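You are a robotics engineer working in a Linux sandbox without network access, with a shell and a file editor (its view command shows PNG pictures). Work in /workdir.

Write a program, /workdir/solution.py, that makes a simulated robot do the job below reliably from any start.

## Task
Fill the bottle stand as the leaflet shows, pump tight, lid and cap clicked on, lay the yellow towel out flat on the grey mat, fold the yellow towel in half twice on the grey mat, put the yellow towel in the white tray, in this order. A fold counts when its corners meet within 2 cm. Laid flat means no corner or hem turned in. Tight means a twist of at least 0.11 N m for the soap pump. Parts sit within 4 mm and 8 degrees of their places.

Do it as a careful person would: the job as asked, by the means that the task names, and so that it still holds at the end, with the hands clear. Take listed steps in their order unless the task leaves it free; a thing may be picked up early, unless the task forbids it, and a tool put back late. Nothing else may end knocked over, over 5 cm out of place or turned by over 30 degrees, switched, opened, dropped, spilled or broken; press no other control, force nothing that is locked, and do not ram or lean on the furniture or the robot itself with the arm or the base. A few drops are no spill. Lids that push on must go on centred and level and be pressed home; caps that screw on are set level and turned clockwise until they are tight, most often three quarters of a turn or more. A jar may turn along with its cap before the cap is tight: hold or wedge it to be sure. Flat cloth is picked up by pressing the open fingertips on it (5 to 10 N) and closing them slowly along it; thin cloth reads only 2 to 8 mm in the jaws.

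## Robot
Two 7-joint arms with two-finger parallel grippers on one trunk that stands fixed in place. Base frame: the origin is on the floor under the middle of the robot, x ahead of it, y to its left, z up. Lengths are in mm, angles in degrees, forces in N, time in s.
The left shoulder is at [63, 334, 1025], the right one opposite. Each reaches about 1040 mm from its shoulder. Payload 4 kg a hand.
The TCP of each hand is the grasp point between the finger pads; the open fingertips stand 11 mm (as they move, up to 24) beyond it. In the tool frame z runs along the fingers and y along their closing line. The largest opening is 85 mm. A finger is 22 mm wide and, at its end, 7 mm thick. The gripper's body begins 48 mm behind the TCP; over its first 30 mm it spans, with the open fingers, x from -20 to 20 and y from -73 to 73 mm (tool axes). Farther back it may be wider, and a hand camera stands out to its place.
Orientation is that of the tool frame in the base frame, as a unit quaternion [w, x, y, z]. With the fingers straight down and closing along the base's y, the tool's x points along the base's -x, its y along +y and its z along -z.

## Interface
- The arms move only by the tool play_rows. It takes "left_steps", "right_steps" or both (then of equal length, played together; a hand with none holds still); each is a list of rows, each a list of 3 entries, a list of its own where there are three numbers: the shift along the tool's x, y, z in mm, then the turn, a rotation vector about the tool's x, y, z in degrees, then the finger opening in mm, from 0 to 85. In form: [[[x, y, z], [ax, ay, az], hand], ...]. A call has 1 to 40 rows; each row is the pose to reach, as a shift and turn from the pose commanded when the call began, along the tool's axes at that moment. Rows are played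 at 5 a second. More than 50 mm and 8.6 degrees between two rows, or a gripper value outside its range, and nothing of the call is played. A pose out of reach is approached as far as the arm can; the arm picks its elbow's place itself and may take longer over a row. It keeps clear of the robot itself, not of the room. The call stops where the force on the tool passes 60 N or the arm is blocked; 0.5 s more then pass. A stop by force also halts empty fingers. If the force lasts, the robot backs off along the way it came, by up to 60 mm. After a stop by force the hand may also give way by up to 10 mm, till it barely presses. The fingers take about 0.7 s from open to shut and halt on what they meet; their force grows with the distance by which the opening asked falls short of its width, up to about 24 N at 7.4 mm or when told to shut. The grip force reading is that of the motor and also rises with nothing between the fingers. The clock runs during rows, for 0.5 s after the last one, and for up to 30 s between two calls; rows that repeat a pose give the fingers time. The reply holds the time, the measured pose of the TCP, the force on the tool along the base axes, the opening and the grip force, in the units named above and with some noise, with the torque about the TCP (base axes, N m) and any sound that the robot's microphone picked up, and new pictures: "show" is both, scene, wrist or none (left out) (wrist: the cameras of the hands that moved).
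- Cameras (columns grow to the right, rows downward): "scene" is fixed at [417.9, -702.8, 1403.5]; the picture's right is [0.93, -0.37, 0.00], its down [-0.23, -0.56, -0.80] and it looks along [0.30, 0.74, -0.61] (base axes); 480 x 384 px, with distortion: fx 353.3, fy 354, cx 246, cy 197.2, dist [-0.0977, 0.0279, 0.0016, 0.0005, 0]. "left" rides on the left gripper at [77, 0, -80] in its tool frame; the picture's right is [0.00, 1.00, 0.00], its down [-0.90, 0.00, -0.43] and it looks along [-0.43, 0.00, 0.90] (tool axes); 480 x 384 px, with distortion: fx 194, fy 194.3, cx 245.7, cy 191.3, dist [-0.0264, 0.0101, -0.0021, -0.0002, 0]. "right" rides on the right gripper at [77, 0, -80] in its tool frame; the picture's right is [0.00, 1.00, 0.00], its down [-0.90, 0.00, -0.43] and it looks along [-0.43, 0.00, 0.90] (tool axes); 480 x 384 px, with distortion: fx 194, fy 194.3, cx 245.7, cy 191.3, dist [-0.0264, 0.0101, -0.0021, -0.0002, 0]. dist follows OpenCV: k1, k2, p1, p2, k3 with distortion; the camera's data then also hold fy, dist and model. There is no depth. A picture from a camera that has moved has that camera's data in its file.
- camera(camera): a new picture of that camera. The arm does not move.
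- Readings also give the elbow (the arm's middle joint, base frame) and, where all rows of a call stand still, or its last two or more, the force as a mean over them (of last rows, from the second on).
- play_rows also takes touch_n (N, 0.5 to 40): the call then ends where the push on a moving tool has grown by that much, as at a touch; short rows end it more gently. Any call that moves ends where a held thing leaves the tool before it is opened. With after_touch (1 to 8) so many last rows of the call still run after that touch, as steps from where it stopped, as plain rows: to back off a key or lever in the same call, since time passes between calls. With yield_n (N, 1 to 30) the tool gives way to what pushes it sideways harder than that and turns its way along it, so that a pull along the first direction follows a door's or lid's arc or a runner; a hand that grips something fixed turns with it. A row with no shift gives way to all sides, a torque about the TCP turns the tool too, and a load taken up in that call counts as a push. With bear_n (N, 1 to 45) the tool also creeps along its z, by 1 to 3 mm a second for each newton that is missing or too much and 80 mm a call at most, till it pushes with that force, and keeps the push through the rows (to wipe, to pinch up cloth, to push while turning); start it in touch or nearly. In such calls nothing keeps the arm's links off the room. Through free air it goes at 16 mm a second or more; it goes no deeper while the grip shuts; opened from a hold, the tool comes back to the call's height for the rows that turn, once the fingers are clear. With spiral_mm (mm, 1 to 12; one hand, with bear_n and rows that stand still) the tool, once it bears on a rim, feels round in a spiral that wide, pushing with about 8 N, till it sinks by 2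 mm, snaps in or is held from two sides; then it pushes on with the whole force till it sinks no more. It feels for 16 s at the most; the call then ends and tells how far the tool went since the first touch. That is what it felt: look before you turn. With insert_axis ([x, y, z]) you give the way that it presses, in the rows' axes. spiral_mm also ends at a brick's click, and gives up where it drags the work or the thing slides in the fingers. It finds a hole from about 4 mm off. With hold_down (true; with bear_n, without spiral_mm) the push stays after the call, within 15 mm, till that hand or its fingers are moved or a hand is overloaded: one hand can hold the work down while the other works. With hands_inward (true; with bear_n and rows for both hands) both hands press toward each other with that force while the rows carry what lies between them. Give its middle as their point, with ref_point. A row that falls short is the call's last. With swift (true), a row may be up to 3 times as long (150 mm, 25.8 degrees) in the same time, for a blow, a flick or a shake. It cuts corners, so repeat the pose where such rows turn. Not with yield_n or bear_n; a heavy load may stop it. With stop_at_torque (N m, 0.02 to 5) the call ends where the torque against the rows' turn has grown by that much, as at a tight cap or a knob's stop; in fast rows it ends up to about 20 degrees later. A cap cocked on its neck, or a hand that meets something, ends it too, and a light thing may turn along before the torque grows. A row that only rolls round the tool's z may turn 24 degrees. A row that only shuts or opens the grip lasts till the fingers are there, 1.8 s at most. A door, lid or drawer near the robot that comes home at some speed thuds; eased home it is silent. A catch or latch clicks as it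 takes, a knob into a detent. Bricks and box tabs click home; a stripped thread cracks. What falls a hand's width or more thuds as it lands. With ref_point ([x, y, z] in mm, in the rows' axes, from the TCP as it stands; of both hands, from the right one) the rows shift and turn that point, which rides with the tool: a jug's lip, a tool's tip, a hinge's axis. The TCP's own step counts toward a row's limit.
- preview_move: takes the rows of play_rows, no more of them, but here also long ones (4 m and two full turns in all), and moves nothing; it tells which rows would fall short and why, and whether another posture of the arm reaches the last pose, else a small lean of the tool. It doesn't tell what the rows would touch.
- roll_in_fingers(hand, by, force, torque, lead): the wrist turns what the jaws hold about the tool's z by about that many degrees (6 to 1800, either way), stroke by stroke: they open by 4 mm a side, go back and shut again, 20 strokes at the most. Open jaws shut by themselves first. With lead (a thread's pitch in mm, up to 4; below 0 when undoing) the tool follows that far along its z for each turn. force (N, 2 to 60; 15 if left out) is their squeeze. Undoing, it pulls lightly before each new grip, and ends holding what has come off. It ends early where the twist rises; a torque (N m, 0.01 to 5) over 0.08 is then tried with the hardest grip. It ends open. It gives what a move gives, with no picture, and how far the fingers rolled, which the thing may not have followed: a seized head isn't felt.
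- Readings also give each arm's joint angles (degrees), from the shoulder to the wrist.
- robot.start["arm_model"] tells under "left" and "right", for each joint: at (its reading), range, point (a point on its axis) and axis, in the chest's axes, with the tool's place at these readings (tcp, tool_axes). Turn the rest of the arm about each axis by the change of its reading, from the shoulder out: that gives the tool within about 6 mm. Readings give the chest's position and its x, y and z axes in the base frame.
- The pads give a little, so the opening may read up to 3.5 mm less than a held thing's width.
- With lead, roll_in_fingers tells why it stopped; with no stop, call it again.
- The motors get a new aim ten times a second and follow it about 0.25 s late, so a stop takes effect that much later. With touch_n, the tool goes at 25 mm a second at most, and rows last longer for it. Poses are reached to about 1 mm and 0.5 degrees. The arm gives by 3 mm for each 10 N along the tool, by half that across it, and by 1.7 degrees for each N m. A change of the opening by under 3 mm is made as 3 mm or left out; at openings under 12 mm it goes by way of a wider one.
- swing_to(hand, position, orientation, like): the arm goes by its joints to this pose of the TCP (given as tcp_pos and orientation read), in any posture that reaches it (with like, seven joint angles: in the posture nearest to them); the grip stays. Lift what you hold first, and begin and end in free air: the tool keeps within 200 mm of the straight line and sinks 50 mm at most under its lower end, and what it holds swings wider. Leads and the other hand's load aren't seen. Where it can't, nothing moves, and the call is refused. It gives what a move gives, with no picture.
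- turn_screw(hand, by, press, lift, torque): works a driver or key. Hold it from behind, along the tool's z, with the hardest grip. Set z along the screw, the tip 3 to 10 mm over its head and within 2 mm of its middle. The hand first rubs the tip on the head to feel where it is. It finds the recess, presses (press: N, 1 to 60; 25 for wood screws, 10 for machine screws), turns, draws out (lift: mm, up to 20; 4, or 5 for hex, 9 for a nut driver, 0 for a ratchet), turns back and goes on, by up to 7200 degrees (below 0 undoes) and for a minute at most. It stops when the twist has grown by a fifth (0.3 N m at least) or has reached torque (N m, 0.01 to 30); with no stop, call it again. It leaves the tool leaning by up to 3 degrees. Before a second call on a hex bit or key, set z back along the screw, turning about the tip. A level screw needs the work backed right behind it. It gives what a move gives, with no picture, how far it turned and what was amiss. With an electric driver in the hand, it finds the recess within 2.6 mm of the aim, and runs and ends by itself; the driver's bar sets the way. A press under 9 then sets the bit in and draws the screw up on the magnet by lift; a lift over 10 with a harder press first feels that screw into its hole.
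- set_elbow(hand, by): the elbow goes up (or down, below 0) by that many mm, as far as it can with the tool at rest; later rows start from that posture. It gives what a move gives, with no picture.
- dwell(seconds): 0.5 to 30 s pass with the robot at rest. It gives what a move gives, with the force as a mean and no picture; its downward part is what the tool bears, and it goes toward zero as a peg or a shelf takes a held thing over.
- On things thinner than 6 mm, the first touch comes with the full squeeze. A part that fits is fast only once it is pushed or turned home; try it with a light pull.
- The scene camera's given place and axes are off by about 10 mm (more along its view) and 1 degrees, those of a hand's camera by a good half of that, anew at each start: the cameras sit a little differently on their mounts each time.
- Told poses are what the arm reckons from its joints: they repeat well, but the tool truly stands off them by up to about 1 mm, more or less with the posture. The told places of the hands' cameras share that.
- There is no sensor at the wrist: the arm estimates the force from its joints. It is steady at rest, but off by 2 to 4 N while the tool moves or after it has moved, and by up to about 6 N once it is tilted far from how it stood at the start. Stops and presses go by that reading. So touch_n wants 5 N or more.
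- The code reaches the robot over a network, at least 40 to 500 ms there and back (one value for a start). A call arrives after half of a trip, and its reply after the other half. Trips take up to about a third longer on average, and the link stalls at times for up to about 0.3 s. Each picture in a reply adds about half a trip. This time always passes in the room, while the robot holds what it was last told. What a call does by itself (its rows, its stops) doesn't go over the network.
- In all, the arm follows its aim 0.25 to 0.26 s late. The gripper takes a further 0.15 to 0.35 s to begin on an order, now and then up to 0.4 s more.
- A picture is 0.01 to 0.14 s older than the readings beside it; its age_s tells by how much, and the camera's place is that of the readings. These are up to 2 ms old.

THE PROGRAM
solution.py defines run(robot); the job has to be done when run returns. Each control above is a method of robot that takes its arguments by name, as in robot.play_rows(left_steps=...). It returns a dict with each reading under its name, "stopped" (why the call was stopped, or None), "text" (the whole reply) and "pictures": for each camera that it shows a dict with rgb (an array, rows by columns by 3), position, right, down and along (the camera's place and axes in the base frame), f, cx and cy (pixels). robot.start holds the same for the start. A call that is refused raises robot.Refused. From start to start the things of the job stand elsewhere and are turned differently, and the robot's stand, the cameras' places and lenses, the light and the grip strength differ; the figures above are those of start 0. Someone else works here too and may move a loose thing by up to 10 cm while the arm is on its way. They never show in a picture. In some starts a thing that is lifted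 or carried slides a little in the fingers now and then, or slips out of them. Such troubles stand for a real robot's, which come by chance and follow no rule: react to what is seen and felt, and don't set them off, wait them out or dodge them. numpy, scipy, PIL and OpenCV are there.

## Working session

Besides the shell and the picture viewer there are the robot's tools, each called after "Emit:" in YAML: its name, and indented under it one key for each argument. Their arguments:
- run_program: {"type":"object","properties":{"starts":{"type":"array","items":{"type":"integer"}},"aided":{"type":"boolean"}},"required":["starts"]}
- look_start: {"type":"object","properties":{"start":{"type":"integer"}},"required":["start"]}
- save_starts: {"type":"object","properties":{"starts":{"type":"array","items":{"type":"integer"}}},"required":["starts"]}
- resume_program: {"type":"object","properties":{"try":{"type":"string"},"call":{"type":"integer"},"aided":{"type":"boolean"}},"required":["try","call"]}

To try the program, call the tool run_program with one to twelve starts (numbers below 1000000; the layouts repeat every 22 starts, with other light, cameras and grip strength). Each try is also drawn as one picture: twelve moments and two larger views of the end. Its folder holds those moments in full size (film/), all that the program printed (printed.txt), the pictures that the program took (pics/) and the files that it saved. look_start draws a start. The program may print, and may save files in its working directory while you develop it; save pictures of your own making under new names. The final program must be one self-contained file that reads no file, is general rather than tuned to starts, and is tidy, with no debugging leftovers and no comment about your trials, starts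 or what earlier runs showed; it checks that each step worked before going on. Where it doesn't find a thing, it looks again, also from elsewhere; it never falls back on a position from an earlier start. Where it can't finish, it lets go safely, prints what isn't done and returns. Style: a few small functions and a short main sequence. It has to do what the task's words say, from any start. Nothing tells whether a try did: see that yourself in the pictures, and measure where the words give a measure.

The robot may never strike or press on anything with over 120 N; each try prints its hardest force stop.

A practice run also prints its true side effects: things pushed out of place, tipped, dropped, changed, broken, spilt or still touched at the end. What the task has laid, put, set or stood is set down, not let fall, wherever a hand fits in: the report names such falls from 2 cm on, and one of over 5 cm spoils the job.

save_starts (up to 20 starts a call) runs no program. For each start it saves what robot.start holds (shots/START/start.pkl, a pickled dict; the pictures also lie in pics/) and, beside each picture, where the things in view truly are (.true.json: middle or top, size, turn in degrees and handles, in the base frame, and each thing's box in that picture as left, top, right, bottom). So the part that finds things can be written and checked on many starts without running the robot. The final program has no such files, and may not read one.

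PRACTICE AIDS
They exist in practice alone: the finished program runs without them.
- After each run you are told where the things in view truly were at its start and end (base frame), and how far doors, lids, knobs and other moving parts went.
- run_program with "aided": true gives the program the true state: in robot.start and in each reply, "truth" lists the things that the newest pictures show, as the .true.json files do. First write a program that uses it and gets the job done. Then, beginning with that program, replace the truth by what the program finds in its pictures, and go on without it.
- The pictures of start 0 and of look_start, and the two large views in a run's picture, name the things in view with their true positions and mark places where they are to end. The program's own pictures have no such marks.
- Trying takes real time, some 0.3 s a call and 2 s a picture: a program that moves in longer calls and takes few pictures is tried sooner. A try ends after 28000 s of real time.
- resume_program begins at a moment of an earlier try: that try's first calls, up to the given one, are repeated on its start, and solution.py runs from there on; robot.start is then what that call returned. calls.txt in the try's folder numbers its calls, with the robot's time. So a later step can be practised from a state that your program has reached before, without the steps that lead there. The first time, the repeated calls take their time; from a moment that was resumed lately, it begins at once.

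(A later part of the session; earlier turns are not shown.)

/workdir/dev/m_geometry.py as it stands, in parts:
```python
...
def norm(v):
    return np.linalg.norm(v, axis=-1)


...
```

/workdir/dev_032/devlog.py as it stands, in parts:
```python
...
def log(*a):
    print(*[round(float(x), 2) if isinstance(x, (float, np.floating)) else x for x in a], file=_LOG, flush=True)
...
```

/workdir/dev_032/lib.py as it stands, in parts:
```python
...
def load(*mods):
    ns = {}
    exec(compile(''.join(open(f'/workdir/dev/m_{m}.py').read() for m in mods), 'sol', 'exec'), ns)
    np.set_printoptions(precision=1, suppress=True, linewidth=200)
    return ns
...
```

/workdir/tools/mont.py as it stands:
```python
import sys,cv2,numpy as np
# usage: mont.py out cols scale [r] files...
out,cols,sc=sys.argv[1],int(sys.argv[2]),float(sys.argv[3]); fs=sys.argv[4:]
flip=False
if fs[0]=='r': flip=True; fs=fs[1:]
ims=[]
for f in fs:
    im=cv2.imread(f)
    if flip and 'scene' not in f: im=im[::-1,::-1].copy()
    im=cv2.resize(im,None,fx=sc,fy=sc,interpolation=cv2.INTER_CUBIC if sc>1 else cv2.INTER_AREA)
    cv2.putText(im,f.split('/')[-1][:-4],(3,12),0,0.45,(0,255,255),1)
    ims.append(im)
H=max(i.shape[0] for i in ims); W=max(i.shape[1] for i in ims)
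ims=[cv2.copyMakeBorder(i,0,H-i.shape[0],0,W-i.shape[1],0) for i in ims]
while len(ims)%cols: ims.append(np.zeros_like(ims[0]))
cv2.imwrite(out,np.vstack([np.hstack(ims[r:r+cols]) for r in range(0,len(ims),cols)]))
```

View /workdir/viz/a.png

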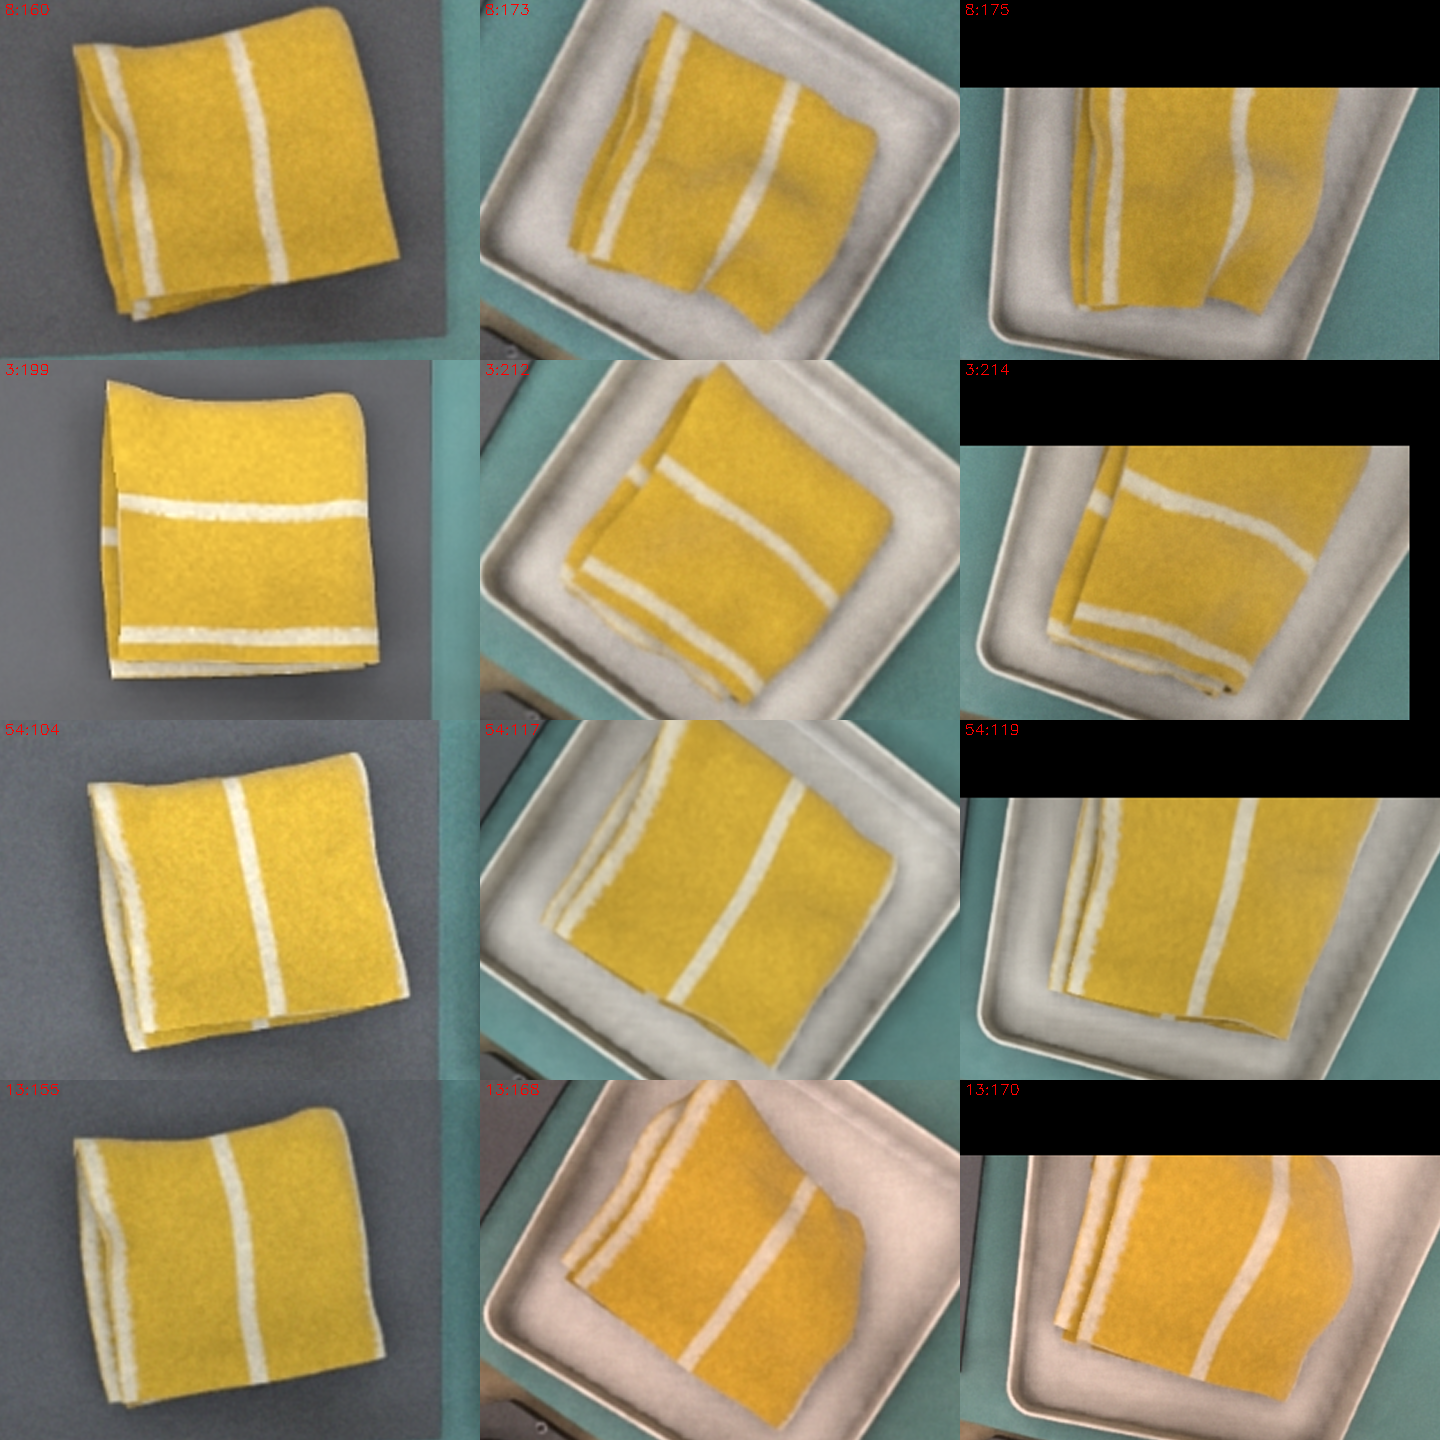

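```bash
cd /workdir; cat dev/x20.py | cut -c1-250; python3 - <<'E'
import json,glob,numpy as np
f=lambda c:str(np.asarray(c).round().astype(int).tolist()).replace(' ','')
rows=[]
for r in ('031','032','034'):
  for p in sorted(glob.glob(f'runs/{r}_start*/log.txt')):
    for l in open(p):
        if l.startswith('PINCH'): w=l.split(': ')[1].strip('}\n')
        if l.startswith('PLAN tray'): tw=l.split()[-4]
        if l[:3] in('F3 ','FT '):
            d=json.loads(l[3:])
            if l[1]=='T' or d.get('there')==0:
                b=np.array(d['before']);a=np.array(d['after']); a=a-a[0]*(1,1,0); b=b-b[0]*(1,1,0)
                rows.append((d['v'] if r!='034' else 'S',r,p.split('start')[1].split('/')[0],w,tw,d['spread'],f(b[1:,:2]),f((a-b)[1:,:2]),f(a[:,2])))
for x in sorted(rows): print(*x)
E
```

```text
V1 = dict(A=dict(end1=16), B=dict(end1=24), C=dict(end1=16, retreat1=((10, 4), (20, 16), (24, 35), (24, 70))))
LIFTS = dict(S=dict(diag3=0, pu=75, pv=16, w3=85, height3=10), T=dict(diag3=0, pu=75, pv=22, w3=70, height3=10),
             X=dict(diag3=1, pu=42, pv=42, w3=85, height3=10), Y=dict(diag3=1, pu=19, pv=19, w3=85, height3=0))
TOWELS = (3, 10, 13, 18, 21, 5, 8, 16, 25, 32, 35, 54)
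def choose(r, trial):
    k = TOWELS.index(START) + trial; b = 'ABC'[k % 3]
    return {**V1[b], 'v1': b, 'v2': 'C', 'moves': (2, 1, 1, 0), 'once': 1}
def next_lift(r, move):
    k = TOWELS.index(START)
    name = ('ST', 'XY')[k % 2][(k // 2 + move) % 2]
    return name, LIFTS[name]

def job(robot, rig):
    mat, B = begin(robot, rig)
    towel_trials(robot, rig, Laundry(rig, mat, [B.stand]), choose, 260)
H 032 13 19.7 2 [22, 24] [[7,0],[14,5],[-6,15]] [[-1,-2],[-5,-2],[-9,-6]] [3,9,14,21]
H 032 25 16.5 4 [15, 15] [[3,2],[11,7],[-4,7]] [[-5,-2],[-9,-4],[-10,-2]] [3,9,14,23]
H 032 54 19.1 4 [14, 29] [[11,-8],[14,1],[8,-2]] [[11,-12],[4,-13],[-3,-8]] [7,8,11,24]
L 032 3 17.5 9 [37, 41] [[3,-23],[4,2],[-4,13]] [[0,2],[-8,3],[-8,5]] [3,9,7,5]
L 032 32 16.0 10 [30, 37] [[0,-18],[11,-5],[-4,12]] [[-2,-4],[-10,-1],[-11,1]] [3,10,9,7]
M 032 10 16.7 4 [18, 25] [[2,-3],[7,0],[-9,10]] [[6,-7],[5,-9],[-1,-8]] [3,7,11,31]
M 032 16 14.0 -2 [25, 30] [[5,-18],[8,-4],[5,7]] [[-8,-7],[-10,-9],[-13,-2]] [4,10,9,12]
S 031 13 17.6 15 [24, 26] [[3,0],[1,3],[-20,10]] [[-4,0],[-7,1],[-6,-2]] [3,10,16,18]
S 031 35 18.8 17 [29, 32] [[11,10],[17,9],[-11,1]] [[0,-7],[-3,-7],[-6,-7]] [3,8,16,22]
S 031 8 16.8 8 [23, 61] [[8,0],[10,-2],[-12,-10]] [[-4,61],[-1,55],[-2,60]] [3,3,8,22]
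S 034 13 19.2 -8 18 [[10,4],[19,-2],[7,1]] [[-5,-4],[-7,-5],[-12,-6]] [5,11,13,25]
S 034 3 14.0 -4 29 [[11,0],[13,-1],[6,-10]] [[-4,28],[-3,25],[-10,31]] [2,4,10,28]
S 034 32 15.2 -6 16 [[5,-4],[18,3],[12,2]] [[-9,1],[-13,3],[-23,8]] [3,9,10,22]
S 034 54 17.2 -7 13 [[8,1],[16,7],[7,-2]] [[-5,-1],[-13,-1],[-16,6]] [3,9,13,22]
S 034 8 18.1 -9 47 [[12,-1],[17,-7],[6,-11]] [[-25,46],[-25,48],[-25,49]] [3,3,18,24]
T 031 21 17.2 3 [20, 22] [[7,-4],[6,-7],[-13,-2]] [[-2,2],[-2,1],[-5,4]] [3,7,14,25]
T 031 25 15.1 11 [22, 44] [[1,-3],[1,-5],[-20,5]] [[-9,9],[-10,9],[-19,16]] [3,10,16,19]
T 031 3 14.3 13 [28, 36] [[4,9],[4,11],[-23,16]] [[0,-1],[-3,1],[-5,7]] [3,9,14,20]
X 031 16 15.7 -29 [20, 20] [[5,-2],[3,1],[-15,0]] [[6,-15],[8,-19],[8,-18]] [5,9,16,21]
X 031 54 18.5 -35 [20, 18] [[4,6],[2,10],[-17,5]] [[3,-9],[5,-17],[6,-15]] [3,9,15,24]
Y 031 10 12.3 -29 [19, 22] [[4,6],[5,2],[-13,-3]] [[-2,-9],[-1,-11],[-1,-14]] [3,10,16,24]
Y 031 32 10.1 -25 [28, 30] [[4,18],[3,22],[-18,3]] [[-2,-9],[-5,-15],[3,-20]] [3,9,17,22]
Y 031 5 14.8 -25 [24, 22] [[4,-3],[2,-3],[-19,1]] [[0,-12],[-2,-12],[1,-13]] [8,10,17,22]
```

```bash
cd /workdir; python3 tools/mont.py viz/a.png 3 1.0 shots/0/pics/*scene.png shots/5/pics/*scene.png shots/18/pics/*scene.png shots/3/pics/*scene.png shots/21/pics/*scene.png shots/10/pics/*scene.png 2>&1 | tail -3; ls shots/0 shots/0/pics; python3 -c "
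import json;d=json.load(open('shots/0/pics/000_scene.true.json'));print([ (t['name']) for t in (d if isinstance(d,list) else d['things'])])"
```

```text
shots/0:
pics
start.pkl

shots/0/pics:
000_left.json
000_left.png
000_left.true.json
000_right.json
000_right.png
000_right.true.json
000_scene.json
000_scene.png
000_scene.true.json
['soap bottle', 'freshener jar', 'gargle bottle', 'soap pump', 'vented lid', 'dosing cap', 'yellow towel', 'grey mat', 'white tray', 'pump holder', 'white tray', 'bottle stand']
```

View /workdir/viz/a.png

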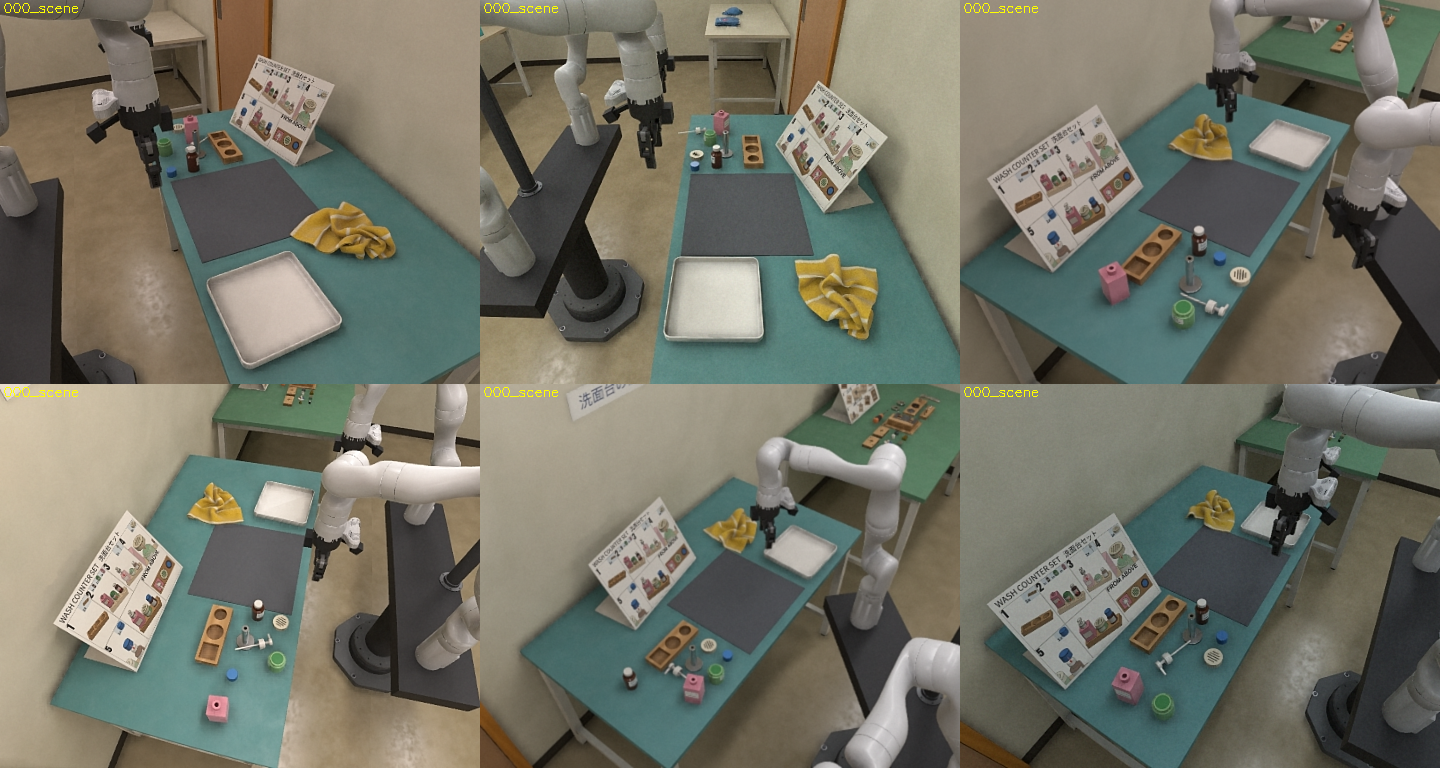

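```bash
cd /workdir; python3 - <<'E'
import json,glob,numpy as np
f=lambda c:str(np.asarray(c).round().astype(int).tolist()).replace(' ','')
for r in ('029',):
  for p in sorted(glob.glob(f'runs/{r}_start*/log.txt')):
    for l in open(p):
        if l.startswith('PINCH'): w=l.split(': ')[1].strip('}\n')
        if l[:3] in('F3 ',):
            d=json.loads(l[3:])
            try: print(r,p.split('start')[1].split('/')[0],d['v'],w,d.get('ok'),d['spread'],'b',f(d['before']),'p',d.get('pinched') and f(d['pinched']),'a',f(d['after']))
            except Exception as e: print(list(d))
E
grep -n "def lift_plan" -A22 dev_029/m_towel.py | cut -c1-220; cat dev_029/x18.py | cut -c1-240
```

```text
029 10 nxA 7.9 True [32, 31] b [[0,0,3],[-5,13,8],[-4,25,14],[-20,26,21]] p None a [[-39,6,3],[-48,18,6],[-45,31,9],[-60,29,18]]
029 10 nyA 7.9 True [31, 31] b [[0,0,3],[-7,14,6],[-1,25,9],[-17,27,18]] p None a [[4,-22,3],[0,-9,5],[5,3,8],[-14,4,17]]
029 10 P 12.8 True [31, 48] b [[0,0,3],[-6,13,5],[-2,26,8],[-20,23,17]] p [[-26,-15,3],[-29,-2,16],[-18,9,18],[-40,23,58]] a [[0,0,3],[-27,24,3],[-14,36,4],[-31,38,11]]
029 10 Q 8.4 False [48, 38] b [[0,0,3],[-27,24,3],[-14,36,4],[-31,38,11]] p [[-46,1,3],[-70,24,5],[-49,24,3],[-60,36,27]] a [[0,0,3],[-26,20,3],[-8,29,3],[-22,32,11]]
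029 10 R 14.1 True [38, 61] b [[0,0,3],[-26,20,3],[-8,29,3],[-22,32,11]] p [[-65,-5,3],[-51,21,36],[-38,27,26],[-52,38,52]] a [[0,0,3],[28,26,7],[52,33,4],[36,38,15]]
029 16 nxA 7.7 True [18, 19] b [[0,0,3],[4,1,8],[16,10,12],[2,4,21]] p None a [[-16,4,3],[-13,5,7],[-1,17,8],[-14,13,19]]
029 16 nyA 7.7 True [19, 17] b [[0,0,3],[3,1,7],[16,11,8],[3,9,19]] p None a [[7,-21,3],[11,-21,8],[22,-11,10],[7,-15,19]]
029 16 R 13.3 True [17, 34] b [[0,0,3],[4,0,8],[13,12,10],[-1,6,19]] p [[-40,-2,13],[-36,-5,20],[-25,5,15],[-23,7,62]] a [[0,0,3],[23,0,5],[34,8,3],[29,11,25]]
029 16 P 14.3 True [34, 40] b [[0,0,3],[23,0,5],[34,8,3],[29,11,25]] p [[-22,-6,12],[-15,-7,12],[2,-5,3],[3,4,30]] a [[0,0,3],[8,-1,3],[15,5,3],[39,11,14]]
029 18 nxA 8.4 True [20, 20] b [[0,0,4],[-1,4,11],[0,1,17],[-20,5,26]] p None a [[-28,6,3],[-25,8,10],[-24,8,16],[-44,12,25]]
029 18 nyA 8.4 True [20, 22] b [[0,0,3],[3,2,10],[5,2,16],[-15,8,25]] p None a [[4,-28,3],[8,-27,10],[9,-28,16],[-12,-19,26]]
029 18 Q 12.8 True [22, 21] b [[0,0,3],[4,2,10],[4,1,16],[-18,6,26]] p [[-18,-7,15],[-7,-8,25],[-6,-8,35],[-35,-3,59]] a [[0,0,3],[14,6,19],[14,6,25],[-7,11,38]]
029 18 R 16.1 True [21, 42] b [[0,0,3],[14,6,19],[14,6,25],[-7,11,38]] p [[-62,0,17],[-52,4,16],[-47,0,16],[-34,13,67]] a [[0,0,3],[10,6,3],[34,3,3],[41,10,39]]
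029 21 nxA 8.2 True [20, 21] b [[0,0,3],[-4,5,8],[-1,2,17],[-20,4,22]] p None a [[-26,4,3],[-30,9,7],[-25,10,15],[-47,10,23]]
029 21 nyA 8.2 True [21, 20] b [[0,0,3],[-3,5,7],[1,6,15],[-20,8,23]] p None a [[2,-24,3],[-1,-19,7],[4,-20,16],[-16,-17,23]]
029 21 Q 9.4 True [20, 72] b [[0,0,3],[-4,5,7],[1,3,16],[-20,4,23]] p [[-2,2,3],[-15,-4,10],[-10,-8,16],[-28,4,38]] a [[0,0,3],[24,62,3],[30,66,8],[11,67,16]]
029 25 nxA 8.7 True [18, 19] b [[0,0,3],[-2,-1,10],[0,11,11],[-14,11,24]] p None a [[-28,4,3],[-29,4,9],[-30,20,13],[-42,18,22]]
029 25 nyA 8.7 True [19, 20] b [[0,0,3],[-1,0,9],[1,16,13],[-12,16,22]] p None a [[6,-16,3],[3,-16,9],[5,-1,11],[-10,-2,17]]
029 25 R 14.0 True [20, 28] b [[0,0,3],[-2,-1,9],[-3,14,11],[-17,12,17]] p [[-43,-3,3],[-50,-6,15],[-35,8,17],[-39,15,51]] a [[0,0,3],[-9,3,8],[-1,21,8],[-17,22,16]]
029 25 P 11.2 True [28, 42] b [[0,0,3],[-9,3,8],[-1,21,8],[-17,22,16]] p [[-39,-11,3],[-45,-5,9],[-33,8,11],[-44,12,35]] a [[0,0,3],[-2,17,6],[12,38,3],[-3,42,14]]
029 25 Q 11.5 True [42, 39] b [[0,0,3],[-2,17,6],[12,38,3],[-3,42,14]] p [[-5,2,9],[-33,16,20],[-11,24,6],[-12,43,44]] a [[0,0,9],[-23,12,13],[-6,29,9],[-17,36,30]]
029 3 nxA 7.7 True [22, 22] b [[0,0,3],[-3,1,10],[0,8,15],[-20,10,25]] p None a [[-29,4,3],[-33,5,11],[-30,15,16],[-49,14,24]]
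029 3 nyA 7.7 True [22, 22] b [[0,0,3],[-4,2,11],[0,11,16],[-19,12,24]] p None a [[6,-17,3],[2,-17,10],[5,-9,16],[-15,-9,19]]
029 3 P 13.6 True [22, 15] b [[0,0,3],[-4,1,10],[-2,8,16],[-21,8,19]] p [[-33,-19,3],[-36,-18,9],[-24,-13,7],[-46,6,63]] a [[0,0,3],[-6,2,9],[7,7,3],[-6,14,21]]
029 3 Q 13.6 True [15, 38] b [[0,0,3],[-6,2,9],[7,7,3],[-6,14,21]] p [[-39,-1,3],[-35,5,26],[-28,6,17],[-28,20,56]] a [[0,0,3],[10,25,6],[28,25,4],[16,31,24]]
029 3 R 13.6 True [38, 41] b [[0,0,3],[10,25,6],[28,25,4],[16,31,24]] p [[-24,-2,22],[-22,23,20],[-21,24,16],[0,36,49]] a [[0,0,7],[9,27,3],[28,27,3],[15,39,22]]
029 32 nxA 7.6 True [41, 41] b [[0,0,3],[-6,12,11],[-14,29,3],[-30,29,18]] p None a [[0,0,3],[-5,12,9],[-14,32,3],[-30,29,17]]
029 32 nyA 7.6 True [41, 41] b [[0,0,3],[-5,12,9],[-14,32,3],[-30,29,17]] p None a [[2,-23,3],[-2,-10,9],[-10,9,3],[-27,6,17]]
029 32 P 4.4 False [41, 42] b [[0,0,3],[-5,12,9],[-17,30,3],[-33,25,17]] p [[-39,0,3],[-45,12,11],[-57,25,4],[-70,25,18]] a [[0,0,3],[-5,14,9],[-15,33,3],[-28,31,14]]
029 32 Q 4.4 False [42, 42] b [[0,0,3],[-5,14,9],[-15,33,3],[-28,31,14]] p [[-14,4,3],[-22,14,22],[-31,23,16],[-42,30,26]] a [[0,0,3],[-4,11,10],[-15,32,3],[-28,33,14]]
029 32 R 8.0 False [42, 43] b [[0,0,3],[-4,11,10],[-15,32,3],[-28,33,14]] p [[-31,9,3],[-55,1,9],[-45,27,11],[-58,37,46]] a [[0,0,3],[0,13,7],[-12,34,3],[-27,33,10]]
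029 35 nxA 8.0 True [16, 15] b [[0,0,3],[-3,-2,9],[-1,7,12],[-15,6,21]] p None a [[-43,4,3],[-45,3,9],[-43,13,15],[-56,12,20]]
029 35 nyA 8.0 True [15, 16] b [[0,0,3],[-2,0,9],[2,9,15],[-11,10,20]] p None a [[7,-18,3],[5,-19,9],[7,-10,15],[-6,-8,20]]
029 35 P 13.6 True [16, 29] b [[0,0,3],[-2,-1,9],[-1,8,15],[-15,8,20]] p [[-21,-26,3],[-27,-14,12],[-16,-3,19],[-34,7,54]] a [[0,0,3],[-7,9,5],[7,29,12],[-6,29,23]]
029 35 Q 14.8 True [29, 33] b [[0,0,3],[-7,9,5],[7,29,12],[-6,29,23]] p [[-18,-8,12],[-14,5,18],[-3,17,15],[-15,24,37]] a [[0,0,3],[-4,19,9],[9,29,6],[-1,34,23]]
029 35 R 12.4 True [33, 38] b [[0,0,3],[-4,19,9],[9,29,6],[-1,34,23]] p [[-43,1,13],[-44,19,20],[-38,28,13],[-24,39,54]] a [[0,0,3],[-19,18,6],[-3,29,3],[-17,34,13]]
029 54 nxA 8.9 True [41, 41] b [[0,0,3],[-4,12,9],[-4,36,5],[-21,35,15]] p None a [[-34,6,3],[-43,15,7],[-46,41,4],[-62,37,12]]
029 54 nyA 8.9 True [41, 39] b [[0,0,3],[-7,10,7],[-5,36,4],[-21,36,12]] p None a [[3,-19,3],[0,-9,6],[3,17,3],[-15,16,11]]
029 54 P 12.9 True [39, 62] b [[0,0,3],[-4,10,6],[-2,36,3],[-20,34,11]] p [[-36,-5,3],[-31,-3,17],[-11,17,19],[-32,28,52]] a [[0,0,5],[-33,18,5],[-28,50,3],[-44,44,10]]
029 8 nxA 8.0 True [23, 23] b [[0,0,3],[3,3,10],[-9,2,16],[-20,-1,21]] p None a [[-33,5,3],[-35,7,12],[-45,9,15],[-56,6,21]]
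029 8 nyA 8.0 True [23, 23] b [[0,0,3],[-2,2,12],[-11,5,15],[-23,3,21]] p None a [[6,-16,3],[3,-13,11],[-6,-12,15],[-17,-14,20]]
029 8 R 13.2 True [23, 38] b [[0,0,3],[-2,4,11],[-11,4,15],[-23,4,20]] p [[-41,-6,3],[-39,-7,14],[-30,2,52],[-48,4,56]] a [[0,0,3],[1,21,4],[25,29,24],[12,33,29]]
029 8 P 16.0 True [38, 43] b [[0,0,3],[1,21,4],[25,29,24],[12,33,29]] p [[-14,-10,3],[3,2,7],[11,10,25],[0,29,46]] a [[0,0,4],[4,31,3],[-8,38,7],[-25,35,15]]

V2 = dict(A=dict(d2=36, w2=50, slant2=40, k2=-9), B=dict(d2=42, w2=56, slant2=40, k2=-9), C=dict(d2=38, w2=52, slant2=15, k2=-9))
LIFTS = dict(P=dict(d3=58, w3=72, along3=70, thick3=16.5), Q=dict(d3=46, w3=60, along3=55, thick3=16.5), R=dict(d3=60, w3=74, along3=45, thick3=19))
TOWELS = (3, 10, 13, 18, 21, 5, 8, 16, 25, 32, 35, 54)
def choose(r, trial):
    k = TOWELS.index(START) + trial; b = 'ABC'[k % 3]
    return {**V2[b], 'v1': 'A', 'v2': b, 'moves': 3, 'once': 1}
def next_lift(r, move):
    name = 'PQR'[(TOWELS.index(START) // 3 + move) % 3]
    return name, LIFTS[name]
def next_nudge(move):
    return 'A', dict(wide=0, inset=22, push=38)

def job(robot, rig):
    mat, B = begin(robot, rig)
    towel_trials(robot, rig, Laundry(rig, mat, [B.stand]), choose, 340)
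```

```bash
cd /workdir; cat > tools/acts.py <<'E'
import sys,glob,re
# acts.py RUN starts : each opening action with its widths
for st in sys.argv[2].split(','):
    print('==',st); out=''
    for l in open(f'/workdir/runs/{sys.argv[1]}_start{st}/log.txt'):
        if l.startswith('SEEN'):
            p=l.split()
            if out: print(out,'->',p[3],'#'+p[1])
            out=''; last=p[3]+' #'+p[1]
        if l.startswith('PLAN') and l.split()[1] in('lay','drag','unfold'): out=last+' '+l.split()[1]+' '+l.split()[2]+' '+(','.join(re.findall(r"\('\w+', (-?\d+), (\w)",l)[k][1] for k in range(l.count("('"))) if 'unfold' not in l else '')
        if out and l.startswith('PINCH'): out+=' P'+'/'.join(x.split(': ')[1] for x in l.strip()[7:-1].split(', '))
        if out and l.startswith('HELD'): out+=' H'+'/'.join(x.split(',')[0] for x in l.split('(')[1:])
        if out and l.startswith('STRETCH'): out+=' S'+l.split()[1]+l.split()[2][0]
        if out and l.startswith('TROUBLE'): out+=' !'+l[30:75].strip()
E
python3 tools/acts.py 034 3,5,10,13,16,25,32,35,18,21,8
```

```text
== 3
0.41 #39 drag 1.06 F P3.8 H3.8 -> 0.99 #51
0.51 #84 lay 2.18 F,F P5.9/0.0 P7.7 P3.1 H4.9/3.1 S0.0F H4.9/3.1 -> 0.84 #111
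0.84 #111 lay 2.15 T,F P3.8/4.5 H3.5/3.8 S45.0F H3.5/3.8 -> 1.02 #128
1.02 #128 lay 2.47 T,T P3.8/4.9 H3.8/4.9 S5.62F H3.8/4.5 -> 1.03 #145
== 5
0.41 #39 drag 1.1 F P4.3 H4.3 -> 0.80 #50
0.80 #50 lay 2.49 T,T P4.9/4.9 H4.3/4.3 S5.51F H4.3/4.3 -> 1.03 #67
0.53 #101 lay 2.45 F,F P5.2/0.0 P6.8 P2.9 H5.2/2.9 S0.0F H5.2/2.9 -> 0.50 #128
0.50 #128 lay 2.27 F,F P6.5/4.9 P5.6 H5.2/4.3 S0.0F H5.2/3.6 -> 0.44 #150
0.44 #150 lay 0.96 F,F P4.0/12.8 P7.2 P6.8 H3.6/6.5 S3F H3.6/6.5 -> 0.44 #177
0.44 #177 lay 2.12 F,F P4.0/4.9 H4.0/4.9 S45.0T H4.0/4.9 -> 0.46 #194
0.46 #194 lay 1.34 F,F P5.6/10.1 P10.4 P7.2 H5.2/7.2 S3F H5.2/7.2 -> 0.42 #221
0.42 #221 drag 0.84 T P6.8 P4.3 H4.3 -> 0.31 #238
0.31 #238 drag 0.54 T P9.5 P0.0 P0.0 !towel -> 0.31 #258
0.31 #258 drag 0.09 T P6.8 P0.0 P0.0 !towel -> 0.30 #278
0.30 #278 drag 0.37 T P6.5 P2.3 H2.3 -> 0.54 #295
== 10
0.38 #39 drag 1.09 F P4.0 H4.0 -> 1.00 #51
0.51 #85 lay 2.23 F,F P4.8/5.9 H4.4/5.9 S0.0F H4.4/5.9 -> 0.43 #102
0.43 #102 lay 1.05 F,F P4.8/7.7 P5.5 H4.8/5.5 S3F H4.8/5.5 -> 0.50 #123
0.50 #123 lay 1.95 F,F P0.0/6.8 P4.0 P7.7 P6.8 H4.0/6.4 S1.07F H4.0/6.4 -> 0.58 #154
0.58 #154 lay 2.16 F,F P3.5/3.3 H3.5/1.5 S14.31T H3.5/1.5 -> 0.99 #170
0.99 #170 lay 2.53 T,T P4.0/4.0 H4.0/4.0 S0.0F H4.0/4.0 -> 1.02 #187
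0.52 #221 lay 2.29 F,F P7.9/4.8 P6.4 P4.4 H4.4/4.8 S0.0F H4.4/4.8 -> 1.01 #248
== 13
0.37 #39 drag 1.02 F P5.7 H5.7 -> 0.99 #51
0.51 #84 lay 2.29 F,F P3.5/3.2 H3.5/2.7 S0.0F H3.5/2.7 -> 1.01 #101
== 16
0.37 #39 drag 1.12 F P3.8 H3.8 -> 0.86 #51
0.86 #51 lay 2.45 T,T P3.8/5.6 H3.8/5.6 S13.6F H3.8/5.6 -> 1.02 #68
0.52 #101 lay 2.25 F,F P5.6/3.5 H5.6/3.5 S0.0F H5.6/3.5 -> 1.01 #118
0.51 #150 lay 2.12 F,F P4.5/7.3 P4.9 H4.5/4.5 S10.12F H4.5/4.5 -> 0.87 #172
0.87 #172 lay 2.54 T,T P3.8/3.8 H3.8/3.8 S2.79F H3.8/3.8 -> 1.02 #189
0.26 #236 unfold 0.35  P12.9 H9.1 -> 0.27 #249
0.27 #249 drag 0.7 T P3.1 H2.8 -> 0.52 #261
0.52 #261 lay 1.37 F,T P4.5/5.9 H3.8/5.9 S0.0F H3.8/6.3 -> 0.53 #277
0.53 #277 lay 2.05 F,F P6.3/6.3 H6.3/6.3 S15.68T H6.3/3.5 -> 0.84 #294
== 25
0.41 #39 drag 1.05 F P3.9 H3.9 -> 0.99 #51
0.52 #85 lay 2.22 F,F P3.6/2.8 H3.6/2.8 S0.0F H3.6/2.8 -> 1.01 #102
0.51 #135 lay 1.83 F,F P6.7/3.9 P6.4 P3.6 H3.6/3.9 S5.88F H3.6/3.9 -> 0.90 #162
0.90 #162 lay 2.52 T,T P3.6/4.5 H2.8/3.9 S0.05F H2.8/3.9 -> 1.01 #179
1.01 #179 lay 2.51 T,T P5.6/4.5 H4.8/4.5 S7.09F H2.8/4.5 -> 1.02 #196
0.53 #230 lay 1.46 F,F P5.6/3.1 H5.3/3.1 S3F H4.5/3.1 -> 0.47 #247
0.47 #247 drag 0.79 T P4.5 H3.9 -> 0.49 #259
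0.49 #259 drag 0.95 T P3.9 H3.9 -> 0.58 #273
0.58 #273 lay 2.13 F,F P5.3/8.4 P3.9 H4.8/3.6 S45.0T H3.1/3.6 -> 0.86 #295
== 32
0.37 #39 drag 1.12 F P3.6 H3.6 -> 1.00 #51
0.51 #85 lay 2.16 F,F P5.1/4.0 H4.4/4.0 S0.0F H4.4/4.0 -> 0.93 #102
0.93 #102 lay 2.53 T,T P4.0/2.5 H4.0/2.1 S0.0F H4.0/2.1 -> 1.04 #119
0.21 #192 unfold 0.41  P14.1 H13.1 -> 0.24 #204
0.24 #204 drag 0.87 T P6.1 H4.4 -> 0.35 #216
0.35 #216 lay 0.87 F,T P6.8/4.0 H6.5/4.0 S3F H6.1/4.0 -> 0.38 #233
0.38 #233 lay 1.8 F,F P4.4/7.6 P6.8 P4.0 H4.4/4.0 S45.0T H4.4/4.4 -> 0.42 #260
0.42 #260 lay 1.93 F,F P7.2/4.8 P6.5 P4.0 H4.0/4.4 S40.63T H4.0/4.4 -> 0.51 #287
0.51 #287 lay 1.13 F,F P4.8/4.4 H4.4/4.4 S3F H4.4/4.4 -> 0.55 #303
== 35
0.38 #39 drag 1.07 F P4.8 H4.8 -> 0.99 #51
0.52 #84 lay 2.31 F,F P6.0/8.0 P6.8 P2.8 !d in row 14 (right hand): the held thing left -> 0.33 #110
0.33 #110 drag 0.22 F P8.4 H8.0 -> 0.28 #122
0.28 #122 drag 0.89 T P6.0 H5.6 -> 0.45 #134
0.45 #134 drag 0.73 T P0.0 P4.0 H2.4 -> 0.52 #153
0.52 #153 drag 0.95 T P4.8 H4.4 -> 0.48 #167
0.48 #167 drag 0.86 T P5.2 H4.4 -> 0.57 #181
0.57 #181 drag 0.77 T P3.2 H3.2 -> 0.47 #193
0.47 #193 drag 0.82 T P4.4 H4.4 -> 0.53 #205
0.53 #205 drag 0.52 T P7.2 P3.6 H3.2 -> 0.41 #222
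0.41 #222 drag 0.95 T P4.4 H4.4 -> 0.37 #236
0.37 #236 drag 0.08 T P5.6 H5.6 -> 0.37 #250
0.37 #250 lay 1.09 F,F P5.2/8.0 P8.8 P4.8 H4.0/4.4 S3F H4.0/4.4 -> 0.76 #277
== 18
0.43 #25 drag 1.15 F P3.6 H3.6 -> 0.98 #36
0.99 #58 lay 2.44 F,T P4.0/6.0 !d in row 9 (left hand): the held thing left t -> 0.60 #74
0.60 #74 drag 0.67 F P4.3 H4.3 -> 0.39 #86
0.39 #86 drag 0.99 T P6.0 H6.0 -> 0.48 #98
0.48 #98 drag 0.69 T P2.9 H2.4 -> 0.25 #110
0.25 #110 drag 0.7 T P4.3 H4.3 -> 0.42 #122
0.42 #122 drag 1.01 T P5.2 H5.2 -> 0.30 #134
0.30 #134 drag 0.59 T P3.6 H3.6 -> 0.44 #146
0.44 #146 drag 0.92 T P4.0 H4.0 -> 0.42 #158
0.42 #158 drag 0.96 T P2.9 H2.4 -> 0.55 #170
0.55 #170 lay 1.25 F,F P3.6/4.3 H3.6/4.3 S3F H3.6/4.3 -> 0.95 #187
0.95 #187 lay 2.09 T,F P2.9/4.3 H2.9/4.0 S45.0T H2.9/4.0 -> 1.00 #204
1.00 #204 lay 2.44 F,T P4.0/4.3 H4.0/4.3 S0.0F H4.0/4.0 -> 1.02 #221
== 21
0.38 #25 drag 0.92 F P4.7 H4.3 -> 0.80 #36
0.80 #36 lay 2.26 F,T P3.1/3.9 H3.1/3.5 S8.87F H3.1/3.5 -> 1.00 #53
1.00 #53 lay 2.29 F,T P5.9/3.9 H5.9/3.9 S4.78F H5.9/3.9 -> 1.02 #70
1.02 #70 lay 2.24 T,T P3.9/3.9 H3.5/3.9 S6.39F H3.5/3.9 -> 1.03 #87
0.30 #133 unfold 0.44  P6.2 H5.9 -> 0.54 #144
0.54 #144 lay 2.21 F,F P3.9/5.9 H3.5/4.3 S8.23F H3.5/4.3 -> 0.40 #161
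0.40 #161 drag 0.73 T P5.9 H5.9 -> 0.48 #173
0.48 #173 lay 0.75 T,F P6.2/7.0 H5.9/6.2 S3F H6.2/6.2 -> 0.56 #193
0.56 #193 lay 1.08 F,T P6.2/3.5 H5.9/3.1 S3F H5.1/3.1 -> 0.88 #210
== 8
0.37 #39 drag 0.94 F P6.0 H4.8 -> 0.73 #51
0.73 #51 lay 2.08 F,F P6.0/4.3 !d in row 12 (left hand): the arm was blocked; -> 0.38 #72
0.38 #72 lay 1.24 T,F P5.2/5.6 H4.8/4.1 S3F H4.8/2.4 -> 0.89 #89
0.89 #89 lay 2.38 T,F P3.6/3.2 H3.2/2.8 S0.0F H3.2/2.8 -> 1.01 #106
```

```bash
cd /workdir; python3 - <<'E'
import json,glob,numpy as np
np.set_printoptions(precision=0,suppress=True,linewidth=200)
for p in sorted(glob.glob('runs/034_start*/log.txt')):
    last=None
    for l in open(p):
        if l.startswith('SEEN'):
            last=np.array(json.loads(l[l.index('[['):l.index(']]')+2]),float)
        if l.startswith('F1 '):
            d=json.loads(l[3:]); q=np.array(d['quad'])[:,:2]; a=np.array(d['after']); b=np.array(d['before'])
            L=[np.linalg.norm(b[k,:2]-b[k+2,:2]) for k in (0,1)]
            out=[]
            for k in (0,1):
                w=np.linalg.norm(q[k]-q[3-k]); e=a[2+k,0]-a[k,0]
                # seen depth vs true overshoot
                out.append([L[k],w,2*w-L[k],e,2*w-L[k]-abs(e)])
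            print(p.split('start')[1].split('/')[0],d['v'],np.array(out).ravel(), 'sides',np.linalg.norm(q[0]-q[1]).round(),np.linalg.norm(q[2]-q[3]).round())
E
```

```text
10 S [293. 145.  -3.  -1.  -4. 288. 143.  -3.  -6.  -9.] sides 315.0 321.0
10 S [289. 150.  11.   6.   5. 284. 141.  -3.  -9. -12.] sides 318.0 321.0
13 N [292. 147.   2.  -1.   1. 285. 141.  -4.   2.  -6.] sides 306.0 319.0
13 N [295. 145.  -6.  -4. -10. 286. 142.  -2.   4.  -6.] sides 310.0 321.0
16 R [289. 148.   7.  10.  -3. 286. 141.  -5.   7. -12.] sides 319.0 318.0
16 R [292. 146.   1. -15. -14. 287. 145.   4.  -4.  -0.] sides 302.0 322.0
16 R [291. 144.  -4.   6. -10. 291. 155.  20.  31. -11.] sides 313.0 320.0
21 R [315. 179.  42.  57. -15. 314. 155.  -4.  11. -15.] sides 299.0 316.0
25 N [291. 147.   2.   2.   0. 289. 142.  -6.  -8. -14.] sides 318.0 315.0
25 N [294. 146.  -2. -10. -12. 287. 148.   9. -10.  -1.] sides 302.0 322.0
25 N [287. 147.   8.  10.  -2. 295. 142. -11.  -5. -16.] sides 325.0 320.0
3 R [292. 145.  -2.   0.  -2. 290. 142.  -6.  -7. -13.] sides 316.0 317.0
3 R [314. 159.   3.   9.  -6. 315. 155.  -5.  -4.  -9.] sides 310.0 296.0
32 S [291. 152.  14.  19.  -5. 288. 137. -14.  12. -26.] sides 315.0 313.0
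32 S [285. 148.  10.   0.  10. 295. 142. -11.  -4. -15.] sides 320.0 318.0
35 R [292. 162.  33.  38.  -5. 286. 131. -23.   8. -31.] sides 320.0 315.0
5 N [292. 148.   4.   8.  -4. 288. 143.  -2.  -8. -10.] sides 326.0 320.0
54 N [290. 147.   4.   8.  -4. 290. 143.  -5.   1.  -6.] sides 311.0 318.0
8 S [291. 146.   0.   1.  -1. 289. 143.  -3.  -2.  -5.] sides 325.0 315.0
```

```bash
cd /workdir; python3 tools/ortho.py viz/a.png 6 260 2.0 034 35:110 35:122 35:134 35:153 35:167 35:181 35:193 35:205 35:222 35:236 35:250 35:277 18:74 18:86 18:98 18:110 18:122 18:134 18:146 18:158 18:170 5:128 5:150 5:177 5:194 5:221 32:204 32:216 32:233 32:260 32:287 32:303 25:247 25:259 25:273 10:102 2>&1 | tail -3
```

```text
(no output)
```

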